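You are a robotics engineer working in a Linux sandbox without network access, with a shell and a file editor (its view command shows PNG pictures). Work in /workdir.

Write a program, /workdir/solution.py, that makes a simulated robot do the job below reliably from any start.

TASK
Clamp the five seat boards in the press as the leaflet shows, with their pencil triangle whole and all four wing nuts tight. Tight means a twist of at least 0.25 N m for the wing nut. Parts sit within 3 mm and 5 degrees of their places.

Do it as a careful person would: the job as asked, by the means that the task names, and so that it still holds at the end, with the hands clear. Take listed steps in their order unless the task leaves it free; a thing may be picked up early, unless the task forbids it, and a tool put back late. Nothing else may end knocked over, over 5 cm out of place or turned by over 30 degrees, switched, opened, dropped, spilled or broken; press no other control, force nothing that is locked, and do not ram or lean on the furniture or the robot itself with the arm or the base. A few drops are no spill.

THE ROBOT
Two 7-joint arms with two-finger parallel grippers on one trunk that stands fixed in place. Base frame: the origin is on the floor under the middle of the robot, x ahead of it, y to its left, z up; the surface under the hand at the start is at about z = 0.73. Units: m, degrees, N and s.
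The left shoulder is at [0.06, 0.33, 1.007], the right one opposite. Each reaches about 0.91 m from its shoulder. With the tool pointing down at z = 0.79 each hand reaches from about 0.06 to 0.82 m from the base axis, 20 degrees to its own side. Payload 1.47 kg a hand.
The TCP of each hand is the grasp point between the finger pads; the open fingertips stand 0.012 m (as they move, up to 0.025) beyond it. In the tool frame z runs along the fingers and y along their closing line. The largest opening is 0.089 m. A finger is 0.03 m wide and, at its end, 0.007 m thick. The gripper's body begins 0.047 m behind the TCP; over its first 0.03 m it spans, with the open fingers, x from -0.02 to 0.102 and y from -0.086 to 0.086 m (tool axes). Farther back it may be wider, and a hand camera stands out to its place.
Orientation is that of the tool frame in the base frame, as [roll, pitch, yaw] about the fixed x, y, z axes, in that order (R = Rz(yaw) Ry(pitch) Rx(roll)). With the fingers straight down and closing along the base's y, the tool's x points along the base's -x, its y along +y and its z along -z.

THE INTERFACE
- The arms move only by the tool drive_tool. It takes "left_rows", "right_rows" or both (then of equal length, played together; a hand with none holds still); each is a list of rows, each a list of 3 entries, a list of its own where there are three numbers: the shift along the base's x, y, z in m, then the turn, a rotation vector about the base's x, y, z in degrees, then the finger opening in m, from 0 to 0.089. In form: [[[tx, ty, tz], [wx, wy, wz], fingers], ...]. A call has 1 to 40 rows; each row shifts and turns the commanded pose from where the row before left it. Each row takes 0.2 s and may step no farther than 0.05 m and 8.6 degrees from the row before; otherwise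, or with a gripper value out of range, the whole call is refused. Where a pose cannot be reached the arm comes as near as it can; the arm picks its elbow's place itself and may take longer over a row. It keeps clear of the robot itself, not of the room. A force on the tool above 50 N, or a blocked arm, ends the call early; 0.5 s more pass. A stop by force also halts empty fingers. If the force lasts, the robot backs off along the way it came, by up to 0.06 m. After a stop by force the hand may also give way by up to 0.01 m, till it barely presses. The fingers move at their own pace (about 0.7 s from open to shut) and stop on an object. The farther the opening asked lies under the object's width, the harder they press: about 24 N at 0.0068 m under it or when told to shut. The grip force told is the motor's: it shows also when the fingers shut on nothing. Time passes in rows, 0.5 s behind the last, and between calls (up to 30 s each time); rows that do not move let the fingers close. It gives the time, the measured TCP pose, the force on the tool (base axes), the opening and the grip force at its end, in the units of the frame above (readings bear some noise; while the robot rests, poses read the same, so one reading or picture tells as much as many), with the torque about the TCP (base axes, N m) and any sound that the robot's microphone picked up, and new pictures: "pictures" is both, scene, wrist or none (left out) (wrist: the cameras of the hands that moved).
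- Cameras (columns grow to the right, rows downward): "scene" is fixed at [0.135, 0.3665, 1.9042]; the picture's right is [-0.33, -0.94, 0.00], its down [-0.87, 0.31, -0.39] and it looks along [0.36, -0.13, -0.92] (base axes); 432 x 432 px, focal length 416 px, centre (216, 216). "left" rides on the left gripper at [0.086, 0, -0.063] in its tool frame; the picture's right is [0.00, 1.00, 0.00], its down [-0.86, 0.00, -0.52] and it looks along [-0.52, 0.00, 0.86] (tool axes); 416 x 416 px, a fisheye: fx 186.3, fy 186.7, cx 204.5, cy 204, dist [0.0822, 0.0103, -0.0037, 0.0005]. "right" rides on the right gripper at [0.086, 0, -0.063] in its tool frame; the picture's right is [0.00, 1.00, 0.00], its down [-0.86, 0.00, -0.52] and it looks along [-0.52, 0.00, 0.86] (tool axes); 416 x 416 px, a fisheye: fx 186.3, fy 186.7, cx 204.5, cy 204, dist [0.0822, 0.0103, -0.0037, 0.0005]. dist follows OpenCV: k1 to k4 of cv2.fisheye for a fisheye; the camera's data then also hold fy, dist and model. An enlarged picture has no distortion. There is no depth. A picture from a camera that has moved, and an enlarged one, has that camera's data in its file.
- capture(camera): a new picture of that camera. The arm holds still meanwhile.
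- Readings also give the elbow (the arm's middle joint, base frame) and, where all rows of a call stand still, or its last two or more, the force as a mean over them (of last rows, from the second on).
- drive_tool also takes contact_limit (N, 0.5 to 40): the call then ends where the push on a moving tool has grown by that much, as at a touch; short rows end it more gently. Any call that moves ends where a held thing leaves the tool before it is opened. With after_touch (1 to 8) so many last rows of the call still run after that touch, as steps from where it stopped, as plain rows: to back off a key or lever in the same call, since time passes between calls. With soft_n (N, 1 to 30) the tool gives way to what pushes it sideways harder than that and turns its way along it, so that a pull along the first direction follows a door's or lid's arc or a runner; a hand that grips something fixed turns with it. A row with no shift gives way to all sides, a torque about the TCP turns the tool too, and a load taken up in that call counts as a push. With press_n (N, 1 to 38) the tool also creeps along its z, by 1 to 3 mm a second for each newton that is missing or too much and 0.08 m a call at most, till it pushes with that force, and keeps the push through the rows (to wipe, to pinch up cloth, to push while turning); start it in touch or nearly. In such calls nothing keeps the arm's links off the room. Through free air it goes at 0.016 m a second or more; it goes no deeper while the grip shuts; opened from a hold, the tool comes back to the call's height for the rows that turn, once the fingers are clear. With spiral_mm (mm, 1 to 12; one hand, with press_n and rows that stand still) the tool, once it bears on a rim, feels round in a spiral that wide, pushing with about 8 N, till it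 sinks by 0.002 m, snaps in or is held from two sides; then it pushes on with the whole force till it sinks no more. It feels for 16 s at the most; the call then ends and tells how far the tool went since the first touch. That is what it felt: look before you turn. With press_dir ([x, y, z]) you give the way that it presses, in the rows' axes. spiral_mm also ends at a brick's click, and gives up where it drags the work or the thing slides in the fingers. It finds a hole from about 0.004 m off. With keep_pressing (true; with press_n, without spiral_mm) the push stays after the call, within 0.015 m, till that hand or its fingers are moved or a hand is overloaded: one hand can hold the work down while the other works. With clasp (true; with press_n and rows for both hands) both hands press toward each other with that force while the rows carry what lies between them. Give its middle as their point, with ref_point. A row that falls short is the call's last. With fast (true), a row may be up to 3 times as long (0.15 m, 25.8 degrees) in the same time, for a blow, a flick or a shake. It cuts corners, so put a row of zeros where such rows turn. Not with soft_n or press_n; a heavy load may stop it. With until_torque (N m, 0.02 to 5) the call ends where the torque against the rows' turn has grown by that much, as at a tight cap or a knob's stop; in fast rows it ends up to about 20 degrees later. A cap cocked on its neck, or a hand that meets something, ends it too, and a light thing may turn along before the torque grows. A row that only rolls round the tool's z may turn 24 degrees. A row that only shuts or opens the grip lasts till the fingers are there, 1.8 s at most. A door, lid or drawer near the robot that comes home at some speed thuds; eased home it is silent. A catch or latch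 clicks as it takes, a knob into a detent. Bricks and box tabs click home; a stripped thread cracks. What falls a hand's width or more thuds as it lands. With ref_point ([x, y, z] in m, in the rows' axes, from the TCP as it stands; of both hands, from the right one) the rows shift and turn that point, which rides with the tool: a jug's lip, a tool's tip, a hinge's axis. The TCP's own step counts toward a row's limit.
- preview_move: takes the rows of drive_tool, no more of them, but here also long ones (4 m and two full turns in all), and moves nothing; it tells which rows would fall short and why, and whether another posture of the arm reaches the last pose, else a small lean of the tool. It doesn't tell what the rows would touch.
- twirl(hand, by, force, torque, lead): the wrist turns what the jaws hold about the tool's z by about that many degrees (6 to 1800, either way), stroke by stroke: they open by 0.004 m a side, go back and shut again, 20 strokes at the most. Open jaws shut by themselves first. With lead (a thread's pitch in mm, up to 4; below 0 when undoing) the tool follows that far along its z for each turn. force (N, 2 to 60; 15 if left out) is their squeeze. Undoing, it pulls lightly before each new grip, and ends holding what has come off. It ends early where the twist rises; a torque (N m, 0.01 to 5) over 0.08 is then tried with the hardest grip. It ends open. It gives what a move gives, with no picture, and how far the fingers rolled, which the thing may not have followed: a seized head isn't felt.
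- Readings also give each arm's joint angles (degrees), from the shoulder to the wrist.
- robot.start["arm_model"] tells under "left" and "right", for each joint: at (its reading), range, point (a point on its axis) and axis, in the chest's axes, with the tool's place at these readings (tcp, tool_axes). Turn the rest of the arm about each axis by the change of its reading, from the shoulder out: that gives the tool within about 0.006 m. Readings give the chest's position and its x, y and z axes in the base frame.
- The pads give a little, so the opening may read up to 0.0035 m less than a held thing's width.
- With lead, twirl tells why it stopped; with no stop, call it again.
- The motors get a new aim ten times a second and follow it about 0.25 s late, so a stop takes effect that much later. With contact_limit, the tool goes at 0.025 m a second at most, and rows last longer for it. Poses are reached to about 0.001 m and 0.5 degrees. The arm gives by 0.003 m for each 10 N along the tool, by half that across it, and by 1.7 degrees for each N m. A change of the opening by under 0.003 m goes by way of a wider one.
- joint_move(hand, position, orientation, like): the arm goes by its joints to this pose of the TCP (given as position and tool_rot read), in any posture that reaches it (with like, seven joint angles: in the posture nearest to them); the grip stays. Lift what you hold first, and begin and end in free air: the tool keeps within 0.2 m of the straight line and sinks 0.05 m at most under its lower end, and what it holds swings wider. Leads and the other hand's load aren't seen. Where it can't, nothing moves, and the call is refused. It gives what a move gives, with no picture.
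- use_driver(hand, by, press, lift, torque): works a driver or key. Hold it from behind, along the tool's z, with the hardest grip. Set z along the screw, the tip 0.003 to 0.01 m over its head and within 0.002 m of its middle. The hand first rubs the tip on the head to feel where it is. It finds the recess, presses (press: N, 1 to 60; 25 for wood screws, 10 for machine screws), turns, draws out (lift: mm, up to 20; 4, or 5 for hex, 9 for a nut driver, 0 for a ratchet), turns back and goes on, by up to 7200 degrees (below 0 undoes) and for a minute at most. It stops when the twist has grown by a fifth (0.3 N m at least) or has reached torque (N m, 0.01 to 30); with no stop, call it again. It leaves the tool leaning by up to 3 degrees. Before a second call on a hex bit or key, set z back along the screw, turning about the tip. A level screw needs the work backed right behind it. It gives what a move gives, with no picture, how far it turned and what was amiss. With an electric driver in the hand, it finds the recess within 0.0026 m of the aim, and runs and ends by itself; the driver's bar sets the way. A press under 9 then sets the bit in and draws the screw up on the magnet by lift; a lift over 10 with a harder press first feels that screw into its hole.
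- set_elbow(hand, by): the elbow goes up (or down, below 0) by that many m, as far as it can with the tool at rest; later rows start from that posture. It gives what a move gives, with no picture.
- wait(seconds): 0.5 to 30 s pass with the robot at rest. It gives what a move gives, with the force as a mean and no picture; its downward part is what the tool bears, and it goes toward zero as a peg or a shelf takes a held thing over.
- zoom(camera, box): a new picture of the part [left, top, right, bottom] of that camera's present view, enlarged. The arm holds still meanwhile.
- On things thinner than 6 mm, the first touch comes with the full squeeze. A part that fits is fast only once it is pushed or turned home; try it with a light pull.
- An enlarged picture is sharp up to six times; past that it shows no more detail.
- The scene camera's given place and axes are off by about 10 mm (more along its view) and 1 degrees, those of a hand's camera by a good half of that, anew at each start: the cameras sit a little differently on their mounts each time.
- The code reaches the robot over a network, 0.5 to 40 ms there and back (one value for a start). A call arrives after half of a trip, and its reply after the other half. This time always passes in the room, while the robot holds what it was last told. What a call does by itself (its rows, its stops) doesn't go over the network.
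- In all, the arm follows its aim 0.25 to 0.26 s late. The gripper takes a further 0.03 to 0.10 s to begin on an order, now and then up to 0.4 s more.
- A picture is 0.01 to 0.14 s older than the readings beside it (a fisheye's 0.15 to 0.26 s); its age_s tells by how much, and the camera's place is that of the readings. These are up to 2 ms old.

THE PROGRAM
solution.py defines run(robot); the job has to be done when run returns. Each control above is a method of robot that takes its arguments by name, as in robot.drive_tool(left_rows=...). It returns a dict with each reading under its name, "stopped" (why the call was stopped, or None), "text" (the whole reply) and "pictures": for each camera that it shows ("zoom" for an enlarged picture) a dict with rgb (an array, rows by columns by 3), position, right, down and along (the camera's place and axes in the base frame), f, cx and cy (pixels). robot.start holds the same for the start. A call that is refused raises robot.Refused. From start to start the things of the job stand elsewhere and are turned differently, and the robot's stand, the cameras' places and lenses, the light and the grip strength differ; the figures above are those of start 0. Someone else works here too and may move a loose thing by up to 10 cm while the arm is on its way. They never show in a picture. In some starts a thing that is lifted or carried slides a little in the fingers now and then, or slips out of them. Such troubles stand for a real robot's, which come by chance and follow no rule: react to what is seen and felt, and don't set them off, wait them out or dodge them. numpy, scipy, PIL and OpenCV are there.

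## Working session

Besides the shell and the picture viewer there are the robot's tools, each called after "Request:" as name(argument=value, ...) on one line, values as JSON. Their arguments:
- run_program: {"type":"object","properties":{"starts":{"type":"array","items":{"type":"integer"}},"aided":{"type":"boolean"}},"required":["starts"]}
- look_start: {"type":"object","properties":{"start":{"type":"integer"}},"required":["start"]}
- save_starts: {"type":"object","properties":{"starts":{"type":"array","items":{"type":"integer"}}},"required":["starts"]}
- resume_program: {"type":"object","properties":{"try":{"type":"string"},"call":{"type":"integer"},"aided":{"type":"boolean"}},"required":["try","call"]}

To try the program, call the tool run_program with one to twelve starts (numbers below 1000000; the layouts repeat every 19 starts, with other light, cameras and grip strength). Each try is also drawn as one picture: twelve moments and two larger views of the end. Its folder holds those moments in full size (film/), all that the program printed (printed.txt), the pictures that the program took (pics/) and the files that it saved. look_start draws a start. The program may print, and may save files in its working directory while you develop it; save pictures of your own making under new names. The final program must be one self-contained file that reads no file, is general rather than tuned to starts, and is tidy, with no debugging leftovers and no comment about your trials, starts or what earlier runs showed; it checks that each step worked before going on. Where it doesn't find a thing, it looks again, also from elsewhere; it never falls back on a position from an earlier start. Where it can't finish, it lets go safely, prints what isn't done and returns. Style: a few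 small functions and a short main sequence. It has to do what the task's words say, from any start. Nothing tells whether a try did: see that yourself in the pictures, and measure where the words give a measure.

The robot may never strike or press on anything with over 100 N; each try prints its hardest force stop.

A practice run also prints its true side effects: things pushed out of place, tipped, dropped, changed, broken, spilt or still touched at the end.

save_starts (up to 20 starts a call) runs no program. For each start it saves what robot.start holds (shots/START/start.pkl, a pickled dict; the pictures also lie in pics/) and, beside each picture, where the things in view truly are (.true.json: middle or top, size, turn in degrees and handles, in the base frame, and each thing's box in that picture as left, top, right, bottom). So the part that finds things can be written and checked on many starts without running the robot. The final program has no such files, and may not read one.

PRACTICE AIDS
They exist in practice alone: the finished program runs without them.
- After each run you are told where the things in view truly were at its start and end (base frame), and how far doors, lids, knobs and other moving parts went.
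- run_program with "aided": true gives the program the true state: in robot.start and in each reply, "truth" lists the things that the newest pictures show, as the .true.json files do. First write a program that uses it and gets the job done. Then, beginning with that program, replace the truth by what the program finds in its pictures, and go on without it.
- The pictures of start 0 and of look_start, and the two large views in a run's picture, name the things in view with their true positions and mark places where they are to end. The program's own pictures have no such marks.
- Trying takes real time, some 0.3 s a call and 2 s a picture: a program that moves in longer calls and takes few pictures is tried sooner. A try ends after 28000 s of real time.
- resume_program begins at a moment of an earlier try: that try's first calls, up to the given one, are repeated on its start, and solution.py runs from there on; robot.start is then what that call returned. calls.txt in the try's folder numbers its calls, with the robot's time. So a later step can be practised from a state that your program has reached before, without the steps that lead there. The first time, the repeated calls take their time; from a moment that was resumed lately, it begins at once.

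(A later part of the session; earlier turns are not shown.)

```bash
cd /workdir && cat src/c_map.py src/d_bench.py
```

```text
def locate(views, kind, model, spans, boxes=(), trust=0):
    """The pose within the spans at which a part fits the pictures best, and how well.
    With trust, a washer may have any colour, as it mirrors what is near."""
    spans, view, fits = np.array(spans), views[0], []
    for shape in dict.fromkeys([kind.outline, kind.shape]):
        numbers = search(view, shape, model, spans, boxes)
        numbers = refine(views, shape, model, numbers, spans, (0.003,), boxes)
        pose = model(refine(views, kind.shape, model, numbers, spans, boxes=boxes))
        skin = pose(kind.skin)
        colours = view.colours(view.project(skin)[None])[0, view.sees(skin, boxes)]
        painted = kind.paint(view, colours).sum() / max(len(colours), 1)
        painted = 1 if trust and kind is WASHER else painted * (2 if kind.size[0] < 0.05 else 1.25)
        fits.append((pose, agreement(views, kind.shape, pose, boxes, trust) * min(1, painted)))
    return max(fits, key=lambda fit: fit[1])


def pencil_shade(view, kind, pose, boxes=()):
    """How much darker than the wood beside them this board's pencil lines show."""
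    lines = pose(kind.pencil[:, None] + np.outer((0, -0.005, 0.005), X))
    red = view.colours(view.project(lines))[view.sees(lines, boxes).all(1), :, 0] + 1
    return np.mean(1 - red[:, 0] / red[:, 1:].min(1)) if len(red) > 5 else 0


# ---------------------------------------------------------------- finding things

class Map:
    """A picture laid out on a level plane."""
    STEP = 0.002

    def __init__(self, view, centre, half, height, boxes=()):
        steps = np.arange(-int(half / self.STEP), int(half / self.STEP) + 1) * self.STEP
        grid = np.meshgrid(centre[0] + steps, centre[1] + steps, TABLE + height)
        self.points = np.stack(grid, -1)[:, :, 0]
        self.view, self.seen = view, view.sees(self.points, boxes)
        self.colours = view.colours(view.project(self.points))
        self.tint = view.tint(self.colours)

    def on_table(self, pose):
        """Whether the work table's green shows near this place."""
        near = self.seen & (np.linalg.norm(self.points - pose.p, axis=-1) < 0.07)
        return (np.abs(self.tint[near]).max(-1) < 0.25).sum() > 0.15 * near.sum()

    def rectangles(self, paint, length, width, yaws):
        """How well a lone rectangle of this paint fits at each point, and at which yaw."""
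        reach = int(np.hypot(length, width) / 2 / self.STEP) + 6
        offsets = np.stack(np.meshgrid(*[np.arange(-reach, reach + 1) * self.STEP] * 2), -1)
        paint, scores = (paint * self.seen).astype(np.float32), []
        for yaw in yaws:
            outside = np.abs(offsets @ turn(Z, yaw)[:2, :2]) - (length / 2, width / 2)
            inside = outside.max(-1) < 0
            ends, sides = [(outside[..., k] > 0.003) & (outside[..., k] < 0.011)
                           & (outside[..., 1 - k] < 0) for k in (0, 1)]
            kernel = inside / inside.sum() - 0.3 * ends / ends.sum() - 0.5 * sides / sides.sum()
            scores.append(cv2.filter2D(paint, -1, kernel.astype(np.float32)))
        return np.max(scores, 0), yaws[np.argmax(scores, 0)]

    def discs(self, radius):
        """How well a disc that is greyer than its surroundings fits at each point."""
        layers = np.dstack([np.sqrt(self.colours) / 8, 2 * self.tint]).astype(np.float32)
        layers, contrasts = cv2.GaussianBlur(layers, (0, 0), 0.8), []
        for spoke in circle(1 / self.STEP, 0, 12)[1:, :2]:
            inner, outer = [np.roll(layers, np.round(-spoke[::-1] * r).astype(int), (0, 1))
                            for r in (radius - 0.004, radius + 0.005)]
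            step = inner - outer
            contrasts.append(np.abs(step[..., :3].mean(-1)) + step[..., 3:].min(-1))
        return 2 * np.sort(contrasts, 0)[1:6].mean(0) * self.seen, np.zeros(self.seen.shape)

    def candidates(self, kind, count):
        """The likeliest places of a part of this kind, best first."""
        length, width = kind.size[:2]
        if kind is WASHER:
            scores, yaws = self.discs(length / 2)
        else:
            scores, yaws = self.rectangles(kind.paint(self.view, self.colours), length, width,
                                           np.arange(0, 180, max(3, 0.6 / length)))
        for _ in range(count):
            best = np.unravel_index(scores.argmax(), scores.shape)
            pose = flat(*self.points[best][:2], yaw=yaws[best])
            yield pose, scores[best]
            near = np.abs(pose.inverse()(self.points)[..., :2]) < (0.8 * length, max(width, 0.03))
            scores[near.all(-1)] = 0
class Part:
    """A part as it is known. `certain` tells that it has just been looked at from three sides."""

    def __init__(self, kind, pose, certain=False):
        self.kind, self.pose, self.certain = kind, pose, certain
        self.placed, self.hand = False, None

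    @property
    def box(self):
        return self.kind.box(self.pose)

    @property
    def middle(self):
        return self.pose(self.kind.middle)

    @property
    def rest(self):
        """The number of its kind's rest that the part is nearest to."""
        return int(np.argmax([rest.R[2] @ self.pose.R[2] for rest in self.kind.rests]))

    def lies_at(self, poses, within=0.0027):
        corners = self.box.corners()
        return any(np.linalg.norm(pose(self.kind.middle) - self.middle) < within
                   and np.linalg.norm(self.kind.box(pose).corners() - corners, axis=1).max() < 2 * within
                   for pose in poses)

    def lies_on_table(self):
        return self.lies_at([flat(*self.pose.p[:2], TABLE, self.pose.yaw)], 0.0022)


class Bench:
    """The two hands and what is known of the things before them. `handled` is the part whose
    place is in doubt if something goes wrong, and `goals` are the poses meant for it."""

    def __init__(self, robot):
        self.hands = [Hand(robot, "left"), Hand(robot, "right")]
        self.press, self.fixtures, self.parts = None, [], []
        self.hold, self.handled, self.goals, self.failed_grips = None, None, [], []

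    def set_up(self, press, leaflet):
        self.press = press
        half, inner = np.array(PLATE) / 2, np.array(TRAY) / 2
        self.fixtures = [Box(press, (*-half, 0), (*half, FLOOR))]
        for s in (1, -1):
            outer = inner + RIM_WIDTH
            self.fixtures += [Box(press, (s * inner[0], -outer[1], 0), (s * outer[0], outer[1], RIM)),
                              Box(press, (-outer[0], s * inner[1], 0), (outer[0], s * outer[1], RIM))]
        self.fixtures += [Box(press @ Pose((x, y, 0)), (-0.004, -0.004, 0), (0.004, 0.004, STUD_TOP))
                          for x, y in STUDS]
        self.fixtures += [Box(leaflet @ Pose(R=turn(Y, 32)), (-0.003, -0.217, 0), (0.01, 0.217, 0.31)),
                          Box(leaflet, (0, -0.217, 0), (0.2, 0.217, 0.004))]

    def boxes(self, *but):
        return self.fixtures + [part.box for part in self.parts if part not in but]

    def has_room(self, points):
        """Which points lie well within the edges of the table."""
        local = self.press.inverse()(points)
        return (local[..., 0] > -0.39) & (np.abs(local[..., 1]) < 0.57)

    def loose(self, kind=None):
        return [part for part in self.parts if not part.placed and kind in (None, part.kind)]

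    def missing(self, kind):
        return STOCK.count(kind) - sum(part.kind is kind for part in self.parts)

    def use(self, hand):
        """Get a hand ready: park the other one, and this one too if its arm has twisted."""
        for other in self.hands:
            if other is not hand or hand.joints[5] < 0 or abs(hand.joints[2]) > 70:
                park(self, other)


SEEN = 0.65
STOCK = BOARDS + [WEDGE] + 2 * [BAR] + 4 * [WASHER] + 4 * [NUT]


# ---------------------------------------------------------------- going about

def within_reach(hand, pose):
    """The pose, drawn towards the shoulder as far as the arm needs."""
    inward = unit((hand.shoulder - pose.p) * (1, 1, 0))
    while hand.stretch(pose) > ARM_SPAN:
        pose = pose.shifted(0.002 * inward)
    return pose


def cheapest_cells(costs, start, end):
    """The chain of neighbouring grid cells that leads from start to end at the least cost."""
    steps = np.array(list(itertools.product((-1, 0, 1), repeat=3)))
    lengths = np.linalg.norm(steps, axis=1)
    total = np.full(costs.shape, np.inf)
    total[end] = 0
    for _ in range(120):
        onward = grey_erosion(total, structure=-lengths.reshape(3, 3, 3), mode="nearest")
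        total = np.minimum(total, onward + costs)
    cells = [np.array(start)]
    while total[tuple(cells[-1])] > 0:
        near = np.clip(cells[-1] + steps[lengths > 0], 0, np.array(costs.shape) - 1)
        cells.append(near[(total[tuple(near.T)] + 0.5 * lengths[lengths > 0]).argmin()])
    return np.array(cells, float)


def bare_way(bench, hand, goal, load, held):
    """A way that keeps a load over bare table within reach as far as can be, in case it slips."""
    cell, spin = np.array([0.02, 0.02, 12]), hand.spin(hand.heading, goal)
    low = np.array([0.16, -0.66, min(-spin, 0) - 48])
    grid = np.stack(np.meshgrid(np.arange(44), np.arange(76), [0], indexing="ij"), -1)[:, :, 0] * cell
    points = grid + (*low[:2], TABLE + 0.07)
    far = np.min([np.linalg.norm((points - arm.shoulder)[..., :2], axis=-1) for arm in bench.hands], 0)
    heights = np.where(bench.has_room(points), 0.1 * ramp(far, 0.71, 0.79), 0.3)
    for box in bench.boxes(load):
        heights = np.maximum(heights, box.top(points, 0.012) - TABLE)
    costs = []
    for angle in np.arange(low[2], max(-spin, 0) + 49, cell[2]):
        R = turn(Z, angle) @ goal.R
        under = load.kind.box(Pose(grid[15, 15] + Z, R) @ held).top(grid[:31, :31], 0.014) > 0
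        twist = hand.heading + spin + angle - hand.arm_bearing(points)
        stretch = hand.stretch(Pose(points, R))
        awkward = (stretch > ARM_SPAN) | (stretch < ARM_FOLDED + 0.02) | (np.abs(twist) > 165)
        costs.append(0.5 + (cv2.dilate(heights, under.astype(np.uint8)) / 0.011) ** 2
                     + 40 * awkward + hand.overbend(Pose(points, R)))
    ends = [tuple(np.round((np.r_[pose.p[:2], angle] - low) / cell).astype(int))
            for pose, angle in ((hand.pose, -spin), (goal, 0))]
    way = low + cell * gaussian_filter1d(cheapest_cells(np.dstack(costs), *ends), 1, 0, mode="nearest")
    return [Pose((x, y, goal.p[2]), turn(Z, angle) @ goal.R) for x, y, angle in way[1:-1]]


def travel(bench, hand, goal, opening=None, load=None, held=None):
    """Go up, across and down to the goal. A load is carried slowly and as low as is safe."""
    def boxes(pose):
        return hand_boxes(pose, max(hand.width, opening or 0)) + ([load.kind.box(pose @ held)] if load else [])

    def clear_height(pose):
        spare = min(box.corners()[:, 2].min() for box in boxes(pose)) - TABLE
        for lift in np.arange(0, 0.2, 0.01) + (0.028 - spare if load else max(0.055 - spare, 0)):
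            lifted = within_reach(hand, pose.shifted(lift * Z))
            if not obstacles or gaps(boxes(lifted), obstacles).min() > 0.01:
                return lifted.p[2]
        return np.inf

    obstacles, step = bench.boxes(load), 0.015 if load else 0.04
    detours = [[end.shifted(-back * X) for end in (hand.pose, goal) if back] for back in (0, 0.1, 0.2)]
    for corners in ([bare_way(bench, hand, goal, load, held)] if load else []) + detours:
        way = [hand.pose] + hand.route(*corners, goal, step=step)
        heights = maximum_filter1d([clear_height(pose) for pose in way], 5 if load else 3, mode="nearest")
        if np.isfinite(heights).all():
            break
    else:
        raise Trouble("no clear way")
    way = [within_reach(hand, Pose((*pose.p[:2], z), pose.R)) for pose, z in zip(way, heights)]
    if opening is not None and abs(opening - hand.opening) > 0.001:
        if way[0].p[2] > hand.pose.p[2] + 0.002:
            hand.move(way[0])
        hand.opening = opening
    hand.move(*way, goal, step=1.2 * step)


def park(bench, hand):
    """Bring the hand to rest beside the table's middle, with the arm in its usual posture."""
    rest = Pose((0.36, 0.48 * hand.side, 1.02), tool_axes(0))
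    usual = np.array([-27, -28, 0, 134, 0, 73, -27])
    if np.linalg.norm(hand.pose.p - rest.p) > 0.02:
        travel(bench, hand, rest, WIDE_OPEN)
    if np.abs(hand.joints - usual).max() > 20:
        log('UNWIND', hand.name, hand.joints, mm(hand.pose.p))
        hand.read(hand.robot.joint_move(hand=hand.name, position=rest.p.tolist(), orientation=[180, 0, 0],
                                        like=usual.tolist()))
        log('   ->', hand.joints, mm(hand.pose.p))


def aim_at(bench, hand, spot, heading, distance, slant=12):
    """Point the camera at a spot from above, leaning the hand where the arm is too short."""
    arm = hand.arm_bearing(spot)
    for lean in range(0, 60, 5):
        R = tool_axes(arm + heading, turn(Z, arm) @ (0, -lean, 0))
        pose = Pose(spot - distance * R @ turn(Y, -slant) @ Z - R @ CAMERA, R)
        if hand.stretch(pose) < ARM_SPAN - 0.01 and not blocked(pose, [WIDE_OPEN], bench.boxes(), 0.012):
            break
    bench.use(hand)
    travel(bench, hand, within_reach(hand, pose), WIDE_OPEN)


def look_at(bench, hand, spot, heading, distance=0.38):
    aim_at(bench, hand, spot, heading, distance)
    return hand.capture()


# ---------------------------------------------------------------- the press and the cameras

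def find_press(bench):
    """A rough pose of the press."""
    for side, y, heading in ((0, 0.1, 15), (1, -0.1, -15), (0, 0.3, -30)):
        spot = np.array([0.64, y, TABLE])
        view = look_at(bench, bench.hands[side], spot, heading, 0.4)
        layout = Map(view, spot, 0.4, FLOOR)
        paint = ramp(layout.tint[..., 0], 0.15, 0.35) * (layout.tint[..., 1] > -0.2)
        scores, yaws = layout.rectangles(paint, *PLATE, np.arange(-30, 31, 3))
        best = np.unravel_index(scores.argmax(), scores.shape)
        if scores[best] > 0.6:
            return flat(*layout.points[best][:2], yaw=yaws[best])
    raise Trouble("the press is not to be seen")


def calibrate(bench, hand, press):
    """Find how the hand's camera sits on its mount, and the press's exact pose, from its edges."""
    mount, views = hand.mount, []
    spans = np.array([0.006, 0.006, 0.01, 0.012, 0.012, 0.012, 0.03, 0.03, 3])

    def model(numbers):
        hand.mount = mount + numbers[:6]
        for view in views:
            view.mount(hand.mount)
        return sliding(press)(numbers[6:])

    for heading, x, y in ((-100, 0, 0.03), (0, -0.06, -0.09), (100, -0.03, 0.1)):
        views.append(look_at(bench, hand, press((x, y * hand.side, RIM)), -heading * hand.side, 0.32))
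    numbers = refine(views, PRESS_OUTLINE, model, np.zeros(9), spans, (0.03, 0.02, 0.012, 0.008))
    numbers = refine(views, PRESS, model, numbers, spans, (0.004, 0.003, 0.002))
    for heading, y in ((-120, 0.152), (-30, 0.06), (60, 0.152), (130, 0.0)):
        rough = model(numbers)
        spot = rough((-0.075, y * hand.side, STUD_TOP + 0.04))
        pose = Pose(spot, tool_axes(hand.arm_bearing(spot) + heading * hand.side))
        hand.move(within_reach(hand, pose))
        views.append(hand.capture())
        for x, y in STUDS:
            marks = rough([(x, y, STUD_TOP), (1.5 * x, 0.85 * y, RIM)])
            if hand.sees(marks[0]):
                views.append(hand.zoom(marks))
    hand.press = model(refine(views, PRESS, model, numbers, spans, (0.002, 0.0015, 0.001)))
    return agreement(views, PRESS, hand.press)


def get_bearings(bench):
    press = find_press(bench)
    for hand in bench.hands:
        if not any(calibrate(bench, hand, press) > 0.6 for _ in range(2)):
            raise Trouble(f"the {hand.name} camera does not make out the press")
        press = hand.press
        if not bench.fixtures:
            bench.set_up(press, find_leaflet(bench, hand))


def find_leaflet(bench, hand):
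    """The pose of the leaflet's foot, which stands behind the press."""
    model, spans = sliding(hand.press @ Pose((0.17, 0, 0))), np.array([0.04, 0.08, 7])
    view = look_at(bench, hand, hand.press((0.03, 0, 0)), 15, 0.42)
    return model(refine([view], LEAFLET, model, search(view, LEAFLET, model, spans), spans,
                        (0.012, 0.006)))


# ---------------------------------------------------------------- the parts

def close_ups(hand, kind, pose, margin=0.012):
    """Pictures of a part: one enlarged picture, or a plain one and its ends enlarged."""
    corners = Box(pose, kind.size * (-0.5, -0.5, 0) - margin, kind.size * (0.5, 0.5, 1) + margin).corners()
    if kind.size[0] < 0.1 or np.ptp(hand.pixels(corners), axis=0).max() < 190:
        return [hand.zoom(corners)]
    return [hand.capture()] + [hand.zoom(end, 20) for end in (corners[:4], corners[4:])
                               if hand.sees(end.mean(0))]


def examine(bench, hand, kind, pose):
    """Take a closer look at a likely part, and note it if it is one."""
    views, boxes = close_ups(hand, kind, pose), bench.boxes()
    spans = (0.012, 0.012, min(15, 0.8 / kind.size[0]))
    starts = [flat(x, 0, 0, spin) for spin in range(0, 180 if kind is NUT else 1, 30)
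              for x in ((0, 0.015, -0.015, 0.03, -0.03) if kind is BAR else (0,))]
    pose, score = max((locate(views, kind, sliding(pose @ start), spans, boxes) for start in starts),
                      key=lambda fit: fit[1])
    if kind in BOARDS:
        ways = [(board, flat(*pose.p, pose.yaw + spin)) for board in BOARDS for spin in (0, 180)]
        kind, pose = max(ways, key=lambda way: pencil_shade(views[0], *way, boxes))
        pose, score = locate(views, kind, sliding(pose), (0.004, 0.006, 1.5), boxes)
        score *= pencil_shade(views[0], kind, pose, boxes) > 0.18
    if score > SEEN and bench.missing(kind) > 0 and gaps([kind.box(pose)], boxes).min() > -0.005:
        bench.parts.append(Part(kind, pose))


def sighted(bench, hand, part, shift=0.006, least=0.57):
    """Whether a part lies about where it is thought to; if so, its pose is brought up to date."""
    round_ = part.kind is WASHER and not part.rest
    spans = (shift, shift, 0.01 if round_ else min(12, 60 * shift / part.kind.size[0]))
    pose, score = locate(close_ups(hand, part.kind, part.pose), part.kind, sliding(part.pose), spans,
                         bench.boxes(part), trust=3)
    if score > least:
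        part.pose = pose
    return score > least


def survey(bench, hand, spot, heading=0):
    """Look over the table round a spot: forget the parts that have gone, note the missing ones."""
    spot = np.array([spot[0], spot[1], TABLE])
    view = look_at(bench, hand, spot, heading)
    for part in bench.loose():
        if np.linalg.norm(part.pose.p - spot) < 0.2 and view.sees(part.box.corners()).all():
            if part.lies_on_table() and not sighted(bench, hand, part):
                bench.parts.remove(part)
    for kinds, least in ((BOARDS, 0.5), ([BAR], 0.42), ([WEDGE], 0.55), ([NUT], 0.15), ([WASHER], 0.4)):
        if any(bench.missing(kind) for kind in kinds):
            layout = Map(view, spot, 0.32, 0.8 * kinds[-1].size[2], bench.boxes())
            for pose, score in layout.candidates(kinds[-1], 8):
                if score > least and any(bench.missing(kind) for kind in kinds) and layout.on_table(pose):
                    examine(bench, hand, kinds[-1], pose)


def surveys():
    """Hand, spot and heading of the looks that cover the table, from ever new sides."""
    spots = [(0, 0.76, 0.52), (0, 0.45, 0.42), (1, 0.45, -0.28), (1, 0.78, -0.28), (1, 0.4, 0.03)]
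    return [(side, (x + shift, y - shift), heading)
            for heading, shift in ((0, 0), (80, 0.04), (-80, -0.04)) for side, x, y in spots]


def find_parts(bench, kinds, looks):
    for side, spot, heading in looks:
        if not any(bench.missing(kind) for kind in kinds):
            return
        survey(bench, bench.hands[side], spot, heading)
```

```bash
cd /workdir && cat src/e_plan.py src/f_work.py
```

```text
# ---------------------------------------------------------------- choosing grips

# A grip has the tool's pose in the part's frame when it holds, and before the fingers shut.
# The two differ where the fingers are to turn the part as they shut.
Grip = collections.namedtuple("Grip", "cost pose approach width opening")
Plan = collections.namedtuple("Plan", "cost hand part grip goal")
PITCHES = (0, 8, -8, 16, -16, 24, 32, 40, 47, 53, 60, 67)


def tip_pose(corner, pitch, opening):
    """The tool, leant about its closing line, with the fingertips' lowest corner at this point."""
    R = turn(Y, -pitch) @ turn(X, 180)
    return Pose(corner + np.copysign(0.016, pitch) * R[:, 0] - fingertip(opening) * R[:, 2], R)


def pad_corner(kind, pitch, depth):
    """Where the pads' lowest corner goes on a part, so that they hold it about its middle."""
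    slope, side = np.radians(abs(pitch)), np.copysign(1, pitch)
    if kind is NUT:
        back = 0.016 + 0.01 * slope
        return np.array([-side * back * np.cos(slope), 0,
                         0.0128 + 0.0085 * np.tan(slope) - back * np.sin(slope)])
    return np.array([-side * 0.016 * np.cos(slope) / (1 + abs(pitch) / 10), 0, kind.size[2] - depth])


def pad_span(kind, corner, pitch, depth):
    """From where to where along a part the pads lie beside it."""
    slope = np.radians(abs(pitch)) + 1e-6
    span = np.array([-depth * np.tan(slope), min(0.032 * np.cos(slope), depth / np.tan(slope))])
    span = np.clip(corner[0] + np.copysign(1, pitch) * span, -kind.size[0] / 2, kind.size[0] / 2)
    return np.array([-0.02, 0.02]) if kind is NUT else span


@functools.cache
def grips(kind):
    """The ways to hold a part that stands upright, cheapest first."""
    length, width = kind.size[:2]
    sides = {0: width, 180: width}
    shifts, skews, depths = [0], [0], [0.012, 0.007]
    if kind is WASHER:
        sides, depths = dict.fromkeys(range(0, 360, 15), width), [0.0065]
    elif kind is NUT:
        sides, skews, depths = {0: 0.004, 180: 0.004}, [0, 15, -15, 30, -30, 45, -45], [0]
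    elif kind is WEDGE:
        sides |= {90: length, 270: length}
        shifts, skews, depths = [0, 0.02, -0.02], [0, 12, -12, 24, -24, 34, -34], [0.018, 0.032]
    else:
        shifts = np.linspace(-1, 1, 11) * (length / 2 - 0.03)
    found = []
    for (side, width), pitch, shift, skew, depth, slack in itertools.product(
            sides.items(), PITCHES, shifts, skews, depths, (0.018, 0.009)):
        corner = pad_corner(kind, pitch, depth) + shift * X
        span = pad_span(kind, corner, pitch, depth)
        spread = kind.size[1] if kind is NUT else width / np.cos(np.radians(skew))
        opening = spread + slack + np.ptp(span) * abs(np.sin(np.radians(skew)))
        if opening <= WIDE_OPEN + 1e-6 and not (side % 180 and shift):
            cost = abs(pitch) / (30 if length > 0.05 else 15) + abs(shift) / 0.08 + abs(skew) / 8
            cost += 0.3 * (slack < 0.01) + 0.4 * (depth != depths[0]) + 2 * (width > 0.06)
            cost += length / 2 - shift > 0.118 + 0.002 * pitch
            around = turn(Z, side)
            pose = Pose(R=around) @ tip_pose(corner, pitch, width)
            approach = pose.turned(turn(Z, skew), span.mean() * around[:, 0]) if skew else pose
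            found.append(Grip(cost, pose, approach, width, min(opening, WIDE_OPEN)))
    return sorted(found, key=lambda grip: grip.cost)


def turning_grips(part, rest):
    """Grips from any side that suit a part both as it lies and as it is to rest, cheapest first.
    A nut that lies on its hub has one wing down; it is gripped level and from straight above."""
    kind, found = part.kind, []
    on_hub = kind is NUT and abs(part.pose.R[2, 2]) < 0.3
    level = Pose(R=turn(Z, on_hub * wrap(bearing(part.pose.R[2]) - 90, 180)))
    lying = part.pose @ level
    floor = part.pose(kind.edges[:, :2])[..., 2].min()
    middle, ends = WING_TIP if kind is NUT else kind.middle, max(kind.size[0] / 2 - 0.022, 0)
    for axis, width in zip(np.eye(3), kind.size[:1] if kind is NUT else kind.size):
        if width > 0.082 or abs(lying.R[2] @ axis) > 0.65 or abs(rest.R[2] @ axis) > 0.1:
            continue
        shifts = {0} if axis[0] else set(np.linspace(-ends, ends, 7))
        for y, angle in itertools.product((axis, -axis), range(0, 360, 5)):
            z = turn(y, angle) @ np.roll(axis, 1)
            R = np.array([np.cross(y, z), y, z]).T
            pitches = np.array([bearing((pose.R @ R)[2, ::-2] * (-1, 1)) for pose in (lying, rest)])
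            if pitches.min() < -36 or pitches.max() > 68 or on_hub and abs(pitches[0]) > 3:
                continue
            for shift, slack in itertools.product(shifts, (0.018, 0.009)):
                for depth, aside in PAD_SPOTS:
                    pose = Pose(middle + shift * X + R @ (aside, 0, depth - fingertip(width)), R)
                    if (lowest_point(lying @ pose, width) > floor and lowest_point(rest @ pose, width) > 0
                            and gaps(hand_boxes(pose, width)[6:], [kind.box(Pose())])[0] > 0.006):
                        cost = (pitches ** 2).sum() / 5000 + 0.002 / depth + abs(shift) / 0.3 + 0.003 / slack
                        found.append(Grip(cost, pose, level @ pose, width, min(width + slack, WIDE_OPEN)))
                        break
    return sorted(found, key=lambda grip: grip.cost)


PAD_SPOTS = sorted(itertools.product((0.003, 0.005, 0.007, 0.008, 0.012), (0, 0.005, -0.005, 0.009, -0.009, 0.012, -0.012)),
                   key=lambda spot: -min(spot[0], 0.0155 - abs(spot[1])))


def grips_as_it_lies(part):
    return turning_grips(part, part.kind.rests[part.rest]) if part.rest else grips(part.kind)


def blocked(pose, openings, boxes, margin=0.0025):
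    """Whether the hand would come too near to the table or to one of the boxes."""
    if lowest_point(pose, openings[0]) < TABLE + margin - 0.001:
        return True
    hand = [box for opening in openings for box in hand_boxes(pose, opening)]
    return bool(boxes) and gaps(hand, boxes).min() < margin


def picks(bench, hand, part, choice, boxes=None):
    """The grips of the choice with which this hand can take the part from where it lies."""
    boxes = bench.boxes(part) if boxes is None else boxes
    for grip in choice:
        pose = part.pose @ grip.approach
        if (hand.reaches(pose) and not any(pose.is_near(failed, 0.008, 20) for failed in bench.failed_grips)
                and not blocked(pose.shifted(0.002 * Z), [grip.width, grip.opening], boxes)):
            yield grip


def can_slide(part, pull, boxes):
    """Whether nothing stands in the way of a part that moves by this pull."""
    way = [part.kind.box(part.pose.shifted(s * pull + 0.003 * Z)) for s in np.linspace(0, 1, 9)[1:]]
    return (gaps(way, boxes) > np.minimum(gaps([part.box], boxes), 0) - 0.002).all()


def way_out(bench, part):
    """The least pull aside after which a part can be lifted, or None if it is buried."""
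    boxes = bench.boxes(part)
    pulls = [length * turn(Z, angle) @ X for length in (0.01, 0.02) for angle in range(0, 360, 45)]
    return next((pull for pull in [0 * X] + pulls if can_slide(part, pull, boxes)
                 and can_slide(Part(part.kind, part.pose.shifted(pull)), 0.05 * Z, boxes)), None)


def puts(bench, hand, kind, grip, goals, boxes):
    """Of the goals, the one to which the hand most easily brings a part in this grip, or None."""
    ways = []
    for goal in goals:
        on_stud = kind is NUT and goal.p[2] > TABLE + 0.06
        poses = [goal.shifted(0.002 * Z) @ spin @ grip.pose for spin in (NUT_STROKE if on_stud else [Pose()])]
        if all(hand.reaches(pose) for pose in poses + [poses[0].shifted(0.03 * Z)]):
            ways.append((hand.strain(poses[len(poses) // 2]), goal, poses))
    for cost, goal, poses in sorted(ways, key=lambda way: way[0]):
        if not any(blocked(pose, [release_opening(kind, grip)], boxes) for pose in poses):
            return cost, goal
    return None


NUT_STROKE = [Pose(R=turn(Z, -angle)) for angle in (0, 30, 60)]


def release_opening(kind, grip):
    return min(max(grip.width, kind.size[1] * (kind is NUT)) + 0.006, WIDE_OPEN)


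def square_grips(kind):
    return [grip for grip in grips(kind) if grip.approach is grip.pose and grip.width < 0.06]


def final_plans(bench, parts, goals, choice, leeway=0.7):
    """For each hand, the grips of the choice that can bring one of the parts to one of the goals
    and that are not much worse than the best."""
    plans, boxes = [], bench.boxes(*parts)
    for grip in choice:
        if plans and grip.cost > plans[0].cost + leeway:
            break
        for hand in bench.hands:
            way = puts(bench, hand, parts[0].kind, grip, goals, boxes)
            if way:
                plans.append(Plan(grip.cost + way[0], hand, None, grip, way[1]))
    return plans


def turning_plans(bench, part):
    """The ways to set a part down in a better rest; a small one may drop the last bit."""
    drops = (0, 0.003, 0.006, 0.01) if part.kind.size[0] < 0.05 else (0,)
    for rest, drop in itertools.product(part.kind.rests[:part.rest], drops):
        rest = rest.shifted(drop * Z)
        choice = turning_grips(part, rest)
        if choice:
            places = itertools.islice(free_places(bench, part, rest), 0, 40, 8)
            return final_plans(bench, [part], sum(places, []), choice, 0)
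    return []


def direct_plan(bench, parts, finals):
    """The cheapest way to take one of the parts straight to its goal, or None."""
    plans = [final._replace(part=part, cost=final.cost + final.hand.strain(part.pose @ final.grip.approach))
             for part in parts if way_out(bench, part) is not None for final in finals]
    return next((plan for plan in sorted(plans, key=lambda plan: plan.cost)
                 if any(picks(bench, plan.hand, plan.part, [plan.grip]))), None)


def free_places(bench, part, rest, keep_off=()):
    """Poses on the table where the part would rest well clear of everything, nearest first."""
    boxes = bench.boxes(part) + list(keep_off)
    spots = [np.array([x, y, TABLE]) for x in np.arange(0.3, 0.7, 0.04) for y in np.arange(-0.4, 0.63, 0.04)]
    handy = (part.pose.p + 2 * np.array([0.43, bench.press.p[1], TABLE])) / 3
    for spot in sorted(spots, key=lambda spot: np.linalg.norm(spot - handy)):
        poses = [flat(*spot, yaw) @ rest for yaw in range(0, 360, 30)]
        poses = [pose for pose in poses if (bench.has_room(part.kind.box(pose).corners()).all()
                                            and gaps([part.kind.box(pose)], boxes).min() > 0.028)]
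        if poses:
            yield poses


def relay_plan(bench, part, finals=None, keep_off=()):
    """A way to set the part down elsewhere, such that one of the final grips can take it on."""
    choice = [] if way_out(bench, part) is None else grips_as_it_lies(part)
    firsts = sorted(((hand, grip) for hand in bench.hands
                     for grip in itertools.islice(picks(bench, hand, part, choice), 8)),
                    key=lambda first: first[1].cost + first[0].strain(part.pose @ first[1].approach))
    boxes, stand_in = bench.boxes(part), Part(part.kind, part.pose)
    for poses in free_places(bench, part, part.kind.rests[part.rest], keep_off) if firsts else ():
        plans = []
        for pose in poses:
            stand_in.pose = pose
            onward = [final.cost + final.hand.strain(pose @ final.grip.pose) for final in finals or ()
                      if final.hand.stretch(pose @ final.grip.pose) < ARM_SPAN - 0.02
                      and any(picks(bench, final.hand, stand_in, [final.grip], boxes))]
            for hand, grip in firsts if onward or not finals else ():
                way = puts(bench, hand, part.kind, grip, [pose], boxes)
                if way:
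                    plans.append(Plan(grip.cost + way[0] + min(onward, default=0), hand, part, grip, pose))
                    break
        if plans:
            return min(plans, key=lambda plan: plan.cost)
    return None
# ---------------------------------------------------------------- taking and setting down

def still_there(bench, hand, part, shift, least, most):
    """Look at a part once more on the way to it, in case it has been moved."""
    before = part.pose
    if part.rest or not sighted(bench, hand, part, shift, least) or not part.pose.is_near(before, most, 180):
        part.pose = before
        if not part.certain:
            raise Trouble(f"the {part.kind.name} is not where it was")


def leave(bench, hand, part, shift):
    """See that a part lies where it was left. One that is not upright stays in doubt."""
    if part.lies_on_table():
        if not sighted(bench, hand, part, shift):
            raise Trouble(f"the {part.kind.name} does not lie as it was left")
        bench.handled = None


class Hold:
    """A part in a hand. `held` is the part's pose in the tool's frame."""

    def __init__(self, bench, plan):
        self.bench, self.hand, self.part, self.grip = bench, plan.hand, plan.part, plan.grip
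        self.held, self.tries = plan.grip.pose.inverse(), 1

    @property
    def pose(self):
        return self.hand.pose @ self.held

    def tool_for(self, pose):
        return pose @ self.held.inverse()

    def holds(self):
        return self.grip.width * 0.5 < self.hand.width < self.grip.width + 0.004

    def check(self):
        if not self.holds():
            raise Trouble(f"the {self.part.kind.name} is not in the fingers")

    def take(self):
        bench, hand, part, grip = self.bench, self.hand, self.part, self.grip
        bench.handled = part
        bench.use(hand)
        across = (part.pose @ grip.approach).R[:, 1]
        up = unit(Z - across[2] * across)
        travel(bench, hand, within_reach(hand, (part.pose @ grip.approach).shifted(0.05 * up)), grip.opening)
        still_there(bench, hand, part, 0.008, 0.57, 0.02)
        goal = part.pose @ grip.approach
        bench.failed_grips.append(goal)
        hand.settle(goal.shifted(0.02 * up))
        if not hand.feel(goal, limit=4) and hand.pose.p[2] > goal.p[2] + 0.003:
            raise Trouble(f"something is in the way of the {part.kind.name}")
        still_there(bench, hand, part, 0.004, 0.45, 0.004)
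        if not hand.stopped and np.linalg.norm((part.pose @ grip.approach).p - hand.pose.p) > 0.0015:
            hand.settle(part.pose @ grip.approach, 0.0015)
        hand.fingers(0)
        self.check()
        bench.failed_grips.pop()
        pull = way_out(bench, part)
        across = hand.pose.R[:, 1]
        squared = Rotation.align_vectors(across, part.pose.R @ grip.pose.R[:, 1])[0].as_matrix()
        part.pose = part.pose.turned(squared, part.middle)
        part.pose = part.pose.shifted(across * ((hand.pose.p - part.middle) @ across))
        self.held, bench.hold, part.certain = hand.pose.inverse() @ part.pose, self, False
        if pull is not None and pull.any():
            hand.feel(hand.pose.shifted(pull + 0.002 * Z), limit=8)

    def look(self):
        """See whether the part has slid in the fingers, and note how it sits now."""
        self.check()
        hand, kind = self.hand, self.part.kind
        pinch, down = (fingertip(hand.width) - 0.005) * Z, unit(-Z @ hand.pose.R * (1, 0, 1))

        def sitting(n):
            slid = n[0] * down + n[1] * np.cross(Y, down)
            return hand.pose @ self.held.turned(turn(Y, n[2]), pinch).shifted(slid)

        views = close_ups(hand, kind, self.pose, 0.016)
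        pose, score = locate(views, kind, sitting, (0.012, 0.0015, min(15, 1.5 / kind.size[0])), trust=1)
        moved = np.concatenate([Edges(view, kind.shape, self.pose, 0.001).shift(pose) for view in views])
        seen = hand.pose.inverse() @ pose
        log('   in hand', round(score, 2), mm(pose.p - self.pose.p), turn_between(self.held.R, seen.R).round(2), 'moved', mm(np.abs(moved).max()), flush_fit('hand'))
        if score > SEEN and np.abs(moved).max() > 0.001:
            self.held = hand.pose.inverse() @ pose

    def bring(self, pose, above=0.02):
        """Carry the part over this pose, see how it sits, and bring it exactly there."""
        travel(self.bench, self.hand, self.tool_for(pose.shifted(above * Z)), None, self.part, self.held)
        if self.part.kind is not NUT:
            self.look()
        self.hand.settle(self.tool_for(pose))

    def lower(self, goal, limit, step=0.003):
        """Lower the part till it touches. Returns how far above the goal it is then."""
        self.hand.feel(self.tool_for(goal.shifted(-0.003 * Z)), limit=limit, step=step)
        self.check()
        log('   lowered', mm(self.pose.p - goal.p), self.hand.force)
        return self.pose.p[2] - goal.p[2]

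    def release(self, opening):
        self.part.pose, self.bench.hold = self.pose, None
        self.hand.fingers(opening)
        self.hand.move(within_reach(self.hand, self.hand.pose.shifted(0.03 * Z)))


def set_down(hold, goal):
    bench, part = hold.bench, hold.part
    hold.bring(goal.shifted(0.008 * Z))
    if hold.lower(goal.shifted(-0.004 * Z), 3) > 0.012:
        raise Trouble(f"something lies under the {part.kind.name}")
    hold.release(hold.grip.opening)
    part.pose = goal.shifted((part.pose.p - goal.p) * (1, 1, 0))
    leave(bench, hold.hand, part, 0.006)


def fingertips_at(bench, spot, headings, boxes, along, first=None, pressing=True):
    """A hand and an easy pose of it from which the shut fingers can stroke along from this spot.
    For pressing, their lowest corner is near the spot; otherwise their middle is."""
    hands = sorted(bench.hands, key=lambda hand: (hand is not first, np.linalg.norm(hand.shoulder - spot)))
    for pitches in ((0, 8, 16), (24, 32, 40, 47, 53, 58)):
        for hand, pitch in itertools.product(hands, pitches):
            for heading in headings(hand):
                pose = flat(*spot, heading) @ tip_pose(-0.016 / (1 + pressing * pitch / 10) * X, pitch, 0)
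                ways = [pose, pose.shifted(along), pose.shifted(0.02 * Z)]
                if all(hand.reaches(way) and not blocked(way, [0], boxes, 0.001) for way in ways):
                    return hand, pose
    return None


def drag_plan(bench, part, pull, boxes):
    """A hand and a pose on top of the part from which it can draw the part by this pull."""
    half = part.kind.size / 2
    room, top = np.maximum(half - 0.012, 0) * (0.5, 1, 0), np.abs(part.pose.R[2]) @ half * Z
    for step, spin in itertools.product(np.arange(0, 0.06, 0.006), (0, 45, -45, 90, -90)):
        spot = part.middle + top + part.pose.R @ np.clip(step * unit(pull) @ part.pose.R, -room, room)
        way = fingertips_at(bench, spot, lambda hand: [hand.arm_bearing(spot) + spin], boxes, pull)
        if way:
            return *way, pull
    return None


def drag(bench, part, hand, pose, pull):
    """Draw a part along, with the fingertips on its top."""
    log('DRAG', part.kind.name, show(part.pose), mm(pull), np.degrees(np.arccos(min(1, -pose.R[2, 2]))).round())
    bench.handled = part
    bench.use(hand)
    travel(bench, hand, within_reach(hand, pose.shifted(0.04 * Z)), 0.0)
    before = part.pose
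    still_there(bench, hand, part, 0.008, 0.57, 0.02)
    pose, part.certain = pose.shifted(part.pose.p - before.p), False
    hand.move(pose.shifted(0.008 * Z))
    hand.feel(pose.shifted(-0.004 * Z), limit=2, step=0.002)
    log('   touch', mm(hand.pose.p - pose.p), hand.force)
    hand.drive([hand.pose] * 3 + hand.route(hand.pose.shifted(pull), step=0.006), press_n=7, press_dir=[0, 0, -1])
    log('   dragged', mm(hand.pose.p - pose.p), hand.force)
    hand.shift(0.04 * Z)
    part.pose = part.pose.shifted(pull)
    leave(bench, hand, part, 0.015)


def relay(bench, plan):
    hold = Hold(bench, plan)
    hold.take()
    set_down(hold, plan.goal)


def bring_nearer(bench, part, finals, keep_off=(), depth=0):
    """Make one move that brings a part closer to being gripped. Returns whether there was one."""
    plan = relay_plan(bench, part, finals, keep_off)
    if plan:
        log('RELAY', desc(plan), show(plan.goal))
        relay(bench, plan)
        return True
    standing, choice = bench.boxes(*bench.loose()), grips_as_it_lies(part)
    others = [other for other in bench.loose() if other is not part]
    needed = [box for hand in bench.hands
              for grip in itertools.islice(picks(bench, hand, part, choice, standing), 1)
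              for box in hand_boxes(part.pose @ grip.approach, grip.opening)]
    inward = min((hand.shoulder - part.pose.p for hand in bench.hands), key=np.linalg.norm) * (1, 1, 0)
    pull = 0.05 * unit(inward)
    far = not needed and np.linalg.norm(inward) > 0.62
    way = far and can_slide(part, pull, standing) and drag_plan(bench, part, pull, standing)
    if way:
        needed = [box for s in (0, 0.5, 1) for box in hand_boxes(way[1].shifted(s * pull), 0.0)
                  + [part.kind.box(part.pose.shifted(1.4 * s * pull))]]
    blockers = [other for other in others if needed and gaps(needed, [other.box])[0] < 0.005
                or not can_slide(part, 0.05 * Z, [other.box])]
    if way and not blockers:
        drag(bench, part, *way)
        return True
    return (depth < 3 and any(bring_nearer(bench, other, None, [*keep_off, *needed], depth + 1) for other in blockers)
            or not depth and loosen(bench, part))


def loosen(bench, part):
    """Draw a part that leans or is hemmed in to where it can be gripped, or else to where it
    lies freer and nearer. Returns whether there was a way."""
    boxes, choice = bench.boxes(part), grips_as_it_lies(part)

    def merit(pull):
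        moved = Part(part.kind, part.pose.shifted(0.8 * pull))
        beyond = min(np.linalg.norm((hand.shoulder - moved.middle)[:2]) for hand in bench.hands) - 0.6
        return (any(any(picks(bench, hand, moved, choice, boxes)) for hand in bench.hands)
                + min(gaps([moved.box], boxes).min(), 0.02) - max(beyond, 0) - 0.08 * np.linalg.norm(pull))

    if merit(0 * X) > 0.5 and way_out(bench, part) is not None:
        return False
    pulls = [length * turn(Z, angle) @ bench.press.R[:, 0]
             for length in (0.02, 0.04, 0.07, 0.12) for angle in range(0, 360, 30)]
    pulls = [pull for pull in pulls if can_slide(part, pull, boxes) and bench.has_room(part.middle + pull)]
    for pull in sorted(pulls, key=merit, reverse=True):
        way = drag_plan(bench, part, pull, boxes)
        if way:
            drag(bench, part, *way)
            return True
    return False


def fetch(bench, parts, goals):
    """Get one of the parts into a hand that can bring it to one of the goals."""
    finals = final_plans(bench, parts, goals, square_grips(parts[0].kind))
    for _ in range(8):
        plan = direct_plan(bench, parts, finals)
        if plan:
            log('TAKE', desc(plan), show(plan.goal))
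            hold = Hold(bench, plan)
            hold.take()
            return hold, plan.goal
        nearest = sorted(parts, key=lambda part: min(np.linalg.norm(part.pose.p - hand.shoulder)
                                                     for hand in bench.hands))
        if not any(bring_nearer(bench, part, finals) for part in nearest):
            break
    raise Trouble(f"no {parts[0].kind.name} is within reach")
```

```bash
cd /workdir && cat src/g_steps.py
```

```text
# ---------------------------------------------------------------- the steps of the leaflet

def press_for(bench, hand, pose):
    """A pose at the press, as this hand's own camera places the press."""
    return hand.press @ bench.press.inverse() @ pose


def part_at(bench, kind, goals):
    """The part of this kind that has been put at one of the goals, or has fallen there, or None."""
    bench.goals = goals
    return next((part for part in bench.parts if part.kind is kind and (
        part.lies_at(goals) or part.placed and np.linalg.norm(part.pose.p - goals[0].p) < 0.06)), None)


def put_in(bench, kind, goals, way_in):
    """Fetch a part, put it at one of the goals in the given way, and see that it is there."""
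    hold, goal = fetch(bench, at_hand(bench, kind), goals)
    part, goal = hold.part, press_for(bench, hold.hand, goal)
    for _ in range(3):
        if way_in(hold, goal):
            hold.release(release_opening(kind, hold.grip))
            part.pose, part.hand = goal, hold.hand
            if not sighted(bench, hold.hand, part, 0.005, 0.45) or not part.lies_at([goal]):
                raise Trouble(f"the {kind.name} is not seen in its place")
            bench.handled = None
            return part
        hold.check()
    raise Trouble(f"the {kind.name} does not go into its place")


def lay(bench, kind, places, way_in):
    goals = [bench.press @ place for place in places]
    part = part_at(bench, kind, goals) or put_in(bench, kind, goals, way_in)
    part.placed = True


def into_tray(hold, goal):
    """Dip the board's near end into the tray, draw it to the wall, and lower the far end."""
    goal = goal @ Pose(-0.0012 * X)
    tilted = goal.turned(turn(-goal.R[:, 1], 4), goal(-0.11 * X)).shifted(0.003 * Z)
    hold.bring(tilted.shifted(0.007 * X + 0.014 * Z))
    way = [tilted.shifted(0.007 * X), tilted, goal.shifted(0.003 * Z)]
    return hold.hand.feel(*map(hold.tool_for, way), limit=18, step=0.003) and hold.lower(goal, 5) < 0.0035


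def into_gap(hold, goal):
    hold.bring(goal.shifted(0.024 * Z))
    return hold.lower(goal, 15, 0.002) < 0.002


def over_stud(hold, goal):
    """Lower the part's hole over the stud, feeling round for it if the part bears on the tip."""
    hold.bring(goal.shifted((TABLE + STUD_TOP + 0.006 - goal.p[2]) * Z))
    if hold.lower(goal, 4) < 0.01:
        return True
    hold.hand.drive([hold.hand.pose] * 3, press_n=8, press_dir=[0, 0, -1], spiral_mm=4)
    log('   spiral', mm(hold.pose.p - goal.p), hold.hand.force)
    return hold.lower(hold.pose.shifted((goal.p[2] - hold.pose.p[2]) * Z), 6) < 0.01


def board_home(bench, kind):
    return bench.press @ flat(0, TRAY[1] / 2 - sum(BOARD_WIDTHS[:BOARDS.index(kind)]) - kind.size[1] / 2, FLOOR)


def lay_board(bench, kind, following):
    """Lay a board into the tray, a little to the right of its home, and push it home."""
    if not any(part.placed and part.kind is following for part in bench.parts):
        home, gap = board_home(bench, kind), 0.016 if following is WEDGE else 0.024
        part = (part_at(bench, kind, [home @ Pose(-y * Y) for y in np.arange(0, 0.2, 0.002)])
                or put_in(bench, kind, [home @ Pose(-gap * Y)], into_tray))
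        part.placed = True
        close_gap(bench, part, home)


def close_gap(bench, part, home):
    """Push a board in the tray to the left, against the wall or the board before it."""
    left, edge = home.R[:, 1], part.kind.size[1] / 2
    for _ in range(3):
        gap = -home.inverse()(part.pose.p)[1]
        if gap < 0.0012:
            return
        push = (gap + 0.005) * left
        ways = (fingertips_at(bench, home((0, -gap - edge - 0.021, height)),
                              lambda hand: [home.yaw - 90 * hand.side], bench.boxes(part), push, part.hand, False)
                for height in (0.005, RIM - FLOOR + 0.002))
        hand, pose = next(filter(None, ways), (None, None))
        if not hand:
            break
        bench.use(hand)
        travel(bench, hand, pose.shifted(0.02 * Z), 0.0)
        hand.feel(pose, pose.shifted(push + 0.02 * left), limit=6, step=0.003)
        log('   pushed', mm(hand.pose.p - pose.p - push), hand.force)
        part.pose = home.shifted(min((hand.pose.p - pose.p) @ left - gap - 0.006, 0) * left)
        hand.shift(-0.003 * left)
        travel(bench, hand, within_reach(hand, Pose(home((0, -0.06, 0.11)), hand.pose.R)), 0.07)
        if not sighted(bench, hand, part, 0.005, 0.5):
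            break
        part.pose = bench.press @ hand.press.inverse() @ part.pose
        log('   gap', mm(home.inverse()(part.pose.p)))
    raise Trouble(f"{part.kind.name} does not slide home")


# ---------------------------------------------------------------- the wing nuts

def screwed(pose, stud, degrees):
    """The pose, turned clockwise about the stud and lowered as the thread leads."""
    return pose.turned(turn(Z, -degrees), stud).shifted(-degrees / 360 * PITCH * Z)


def wring(hand, stud, degrees, step, **options):
    """Turn the tool about the stud, as far as the arm can follow. Returns how far it went."""
    before = hand.heading
    poses = (screwed(hand.pose, stud, angle) for angle in range(step, degrees + 1, step))
    hand.drive(list(itertools.takewhile(hand.reaches, poses)), **options)
    log('   wring', degrees, round(before - hand.heading, 1), 'twist', round(twist(hand, stud), 3), hand.torque, hand.force, hand.width, mm(hand.pose.p - stud))
    return before - hand.heading


def twist(hand, stud):
    """The torque with which the hand turns the nut on this stud."""
    return hand.torque[2] + np.cross(hand.pose.p - stud, hand.force)[2]


def start_nut(bench, goals, perched):
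    """Turn a wing nut on to the stud till it holds against a light pull."""
    hold, goal = fetch(bench, [perched], [perched.pose]) if perched else fetch(bench, at_hand(bench, NUT), goals)
    hand, nut = hold.hand, hold.part
    goal = press_for(bench, hand, flat(*goals[0].p, goal.yaw))
    if not perched:
        hold.bring(goal.shifted(0.01 * Z), 0.005)
    for _ in range(3):
        hold.lower(goal.shifted(-0.001 * Z), 2.5, 0.002)
        hand.drive([hand.pose] * 3, press_n=6, press_dir=[0, 0, -1], spiral_mm=3)
        log('   spiral', mm(hold.pose.p - goal.p), hand.force, hand.stopped)
        wring(hand, goal.p, 50, 5, press_n=4, press_dir=[0, 0, -1])
        seated = hand.pose
        hand.feel(seated.shifted(0.006 * Z), limit=12, step=0.002)
        log('   pull', mm(hold.pose.p - goal.p), mm(hand.pose.p - seated.p), hand.force)
        hold.check()
        if hand.pose.p[2] < seated.p[2] + 0.0012:
            nut.pose = flat(*goal.p[:2], goal.p[2] - 0.0015, hold.pose.yaw)
            nut.placed, nut.hand, bench.hold = True, hand, None
            hand.fingers(CLEAR_OF_WINGS)
            return nut
        hand.settle(hold.tool_for(goal.shifted(0.008 * Z)))
    raise Trouble("the wing nut does not take the thread")


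def astride(bench, nut, spare):
    """Put the open fingers astride a nut's wings, leaning the hand only as its reach demands.
    Returns that pose of the tool and how far the wrist can turn the nut from there."""
    hand = nut.hand
    arm = hand.arm_bearing(nut.pose.p)
    ahead = 30 + wrap(nut.pose.yaw - arm - 30, 180)
    for lean in range(0, 36, 2):
        R = tool_axes(arm + ahead, turn(Z, arm) @ (0, -lean, 0))
        height = 0.0168 + 0.0085 * np.tan(np.radians(lean))
        pose = Pose(nut.pose.p + height * Z - (fingertip(0.01) - 0.004) * R[:, 2], R)
        if hand.stretch(pose) < ARM_SPAN - spare:
            break
    if np.linalg.norm(hand.pose.p - pose.p) > 0.02:
        bench.use(hand)
        travel(bench, hand, pose.shifted(0.02 * Z), CLEAR_OF_WINGS)
    if not hand.pose.is_near(pose, 0.003, 5):
        hand.settle(pose)
    return pose, min(ahead + 90, 180)


def rolls(pose, degrees):
    return [pose @ Pose(R=turn(Z, angle)) for angle in np.linspace(0, degrees, int(abs(degrees) / 23) + 2)[1:]]


def run_down(bench, nut):
    """Spin a nut nearly down to its washer, half a turn at a time, in a loose grip."""
    hand, play = nut.hand, 14
    while (left := (nut.pose.p[2] - TABLE - NUT_SEAT) / PITCH * 360 - 60) > 1:
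        bench.handled = nut
        start, room = astride(bench, nut, 0.008)
        stroke = min(left, room)
        forth = rolls(start, stroke + play)
        back = rolls(forth[-1], -180 - play) if stroke < left else []
        openings = [CLEAR_OF_WINGS] + [0.011] * (len(forth) + 3) + [CLEAR_OF_WINGS] * 20
        nut.pose = screwed(nut.pose, nut.pose.p, stroke)
        if not hand.drive([start] * 2 + forth + forth[-1:] * 3 + back + back[-1:], openings):
            raise Trouble(f"the {hand.name} hand was stopped: {hand.stopped}")
    if bench.handled is nut:
        hand.shift(0.03 * Z)
        reckoned = nut.pose
        if not sighted(bench, hand, nut, 0.002, 0.45):
            raise Trouble("the wing nut is not seen down on its washer")
        nut.pose, bench.handled = reckoned, None


def screw_on(bench, stud):
    goals = [bench.press @ flat(*stud, STUD_TOP - 0.001, yaw) for yaw in range(0, 360, 10)]
    nut = part_at(bench, NUT, goals)
    run_down(bench, nut if nut and nut.placed else start_nut(bench, goals, nut))


def tighten(bench, nut):
    """Turn a nut on by a quarter turn at most. Returns whether it was tight already."""
    hand, stud, bench.handled = nut.hand, nut.pose.p, nut
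    hand.settle(astride(bench, nut, 0.03)[0], 0.001)
    hand.fingers(0)
    log('   clamp', hand.width, hand.force, hand.torque)
    if not 0.002 < hand.width < 0.012:
        raise Trouble("the wing nut is not between the fingers")
    turned = wring(hand, stud, 90, 3, until_torque=float(max(TIGHT - twist(hand, stud), 0.12)))
    tight = bool(hand.stopped) and turned < 15
    nut.pose = screwed(nut.pose, stud, turned)
    hand.fingers(CLEAR_OF_WINGS)
    bench.handled = None
    return tight


def tighten_all(bench):
    """Go round the nuts till four in a row are tight, so that the bars come down level."""
    nuts = sorted((part for part in bench.parts if part.kind is NUT), key=lambda nut: nut.hand.name)
    in_a_row = 0
    for nut in nuts * 10:
        in_a_row = in_a_row + 1 if tighten(bench, nut) else 0
        if in_a_row == len(nuts):
            return
    raise Trouble("the wing nuts do not get tight")


def assemble(bench):
    """Do the leaflet's steps in their order, passing over those that are done."""
    for kind, following in itertools.pairwise(BOARDS + [WEDGE]):
        lay_board(bench, kind, following)
    lay(bench, WEDGE, [flat(0, (WEDGE.size[1] - TRAY[1]) / 2, FLOOR, yaw) for yaw in (0, 180)], into_gap)
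    for x in (0.075, -0.075):
        lay(bench, BAR, [flat(x, 0, FLOOR + 0.02, yaw) for yaw in (90, -90)], over_stud)
    for stud in STUDS:
        lay(bench, WASHER, [flat(*stud, FLOOR + 0.046, yaw) for yaw in range(0, 360, 10)], over_stud)
    for stud in STUDS:
        screw_on(bench, stud)
    tighten_all(bench)
```

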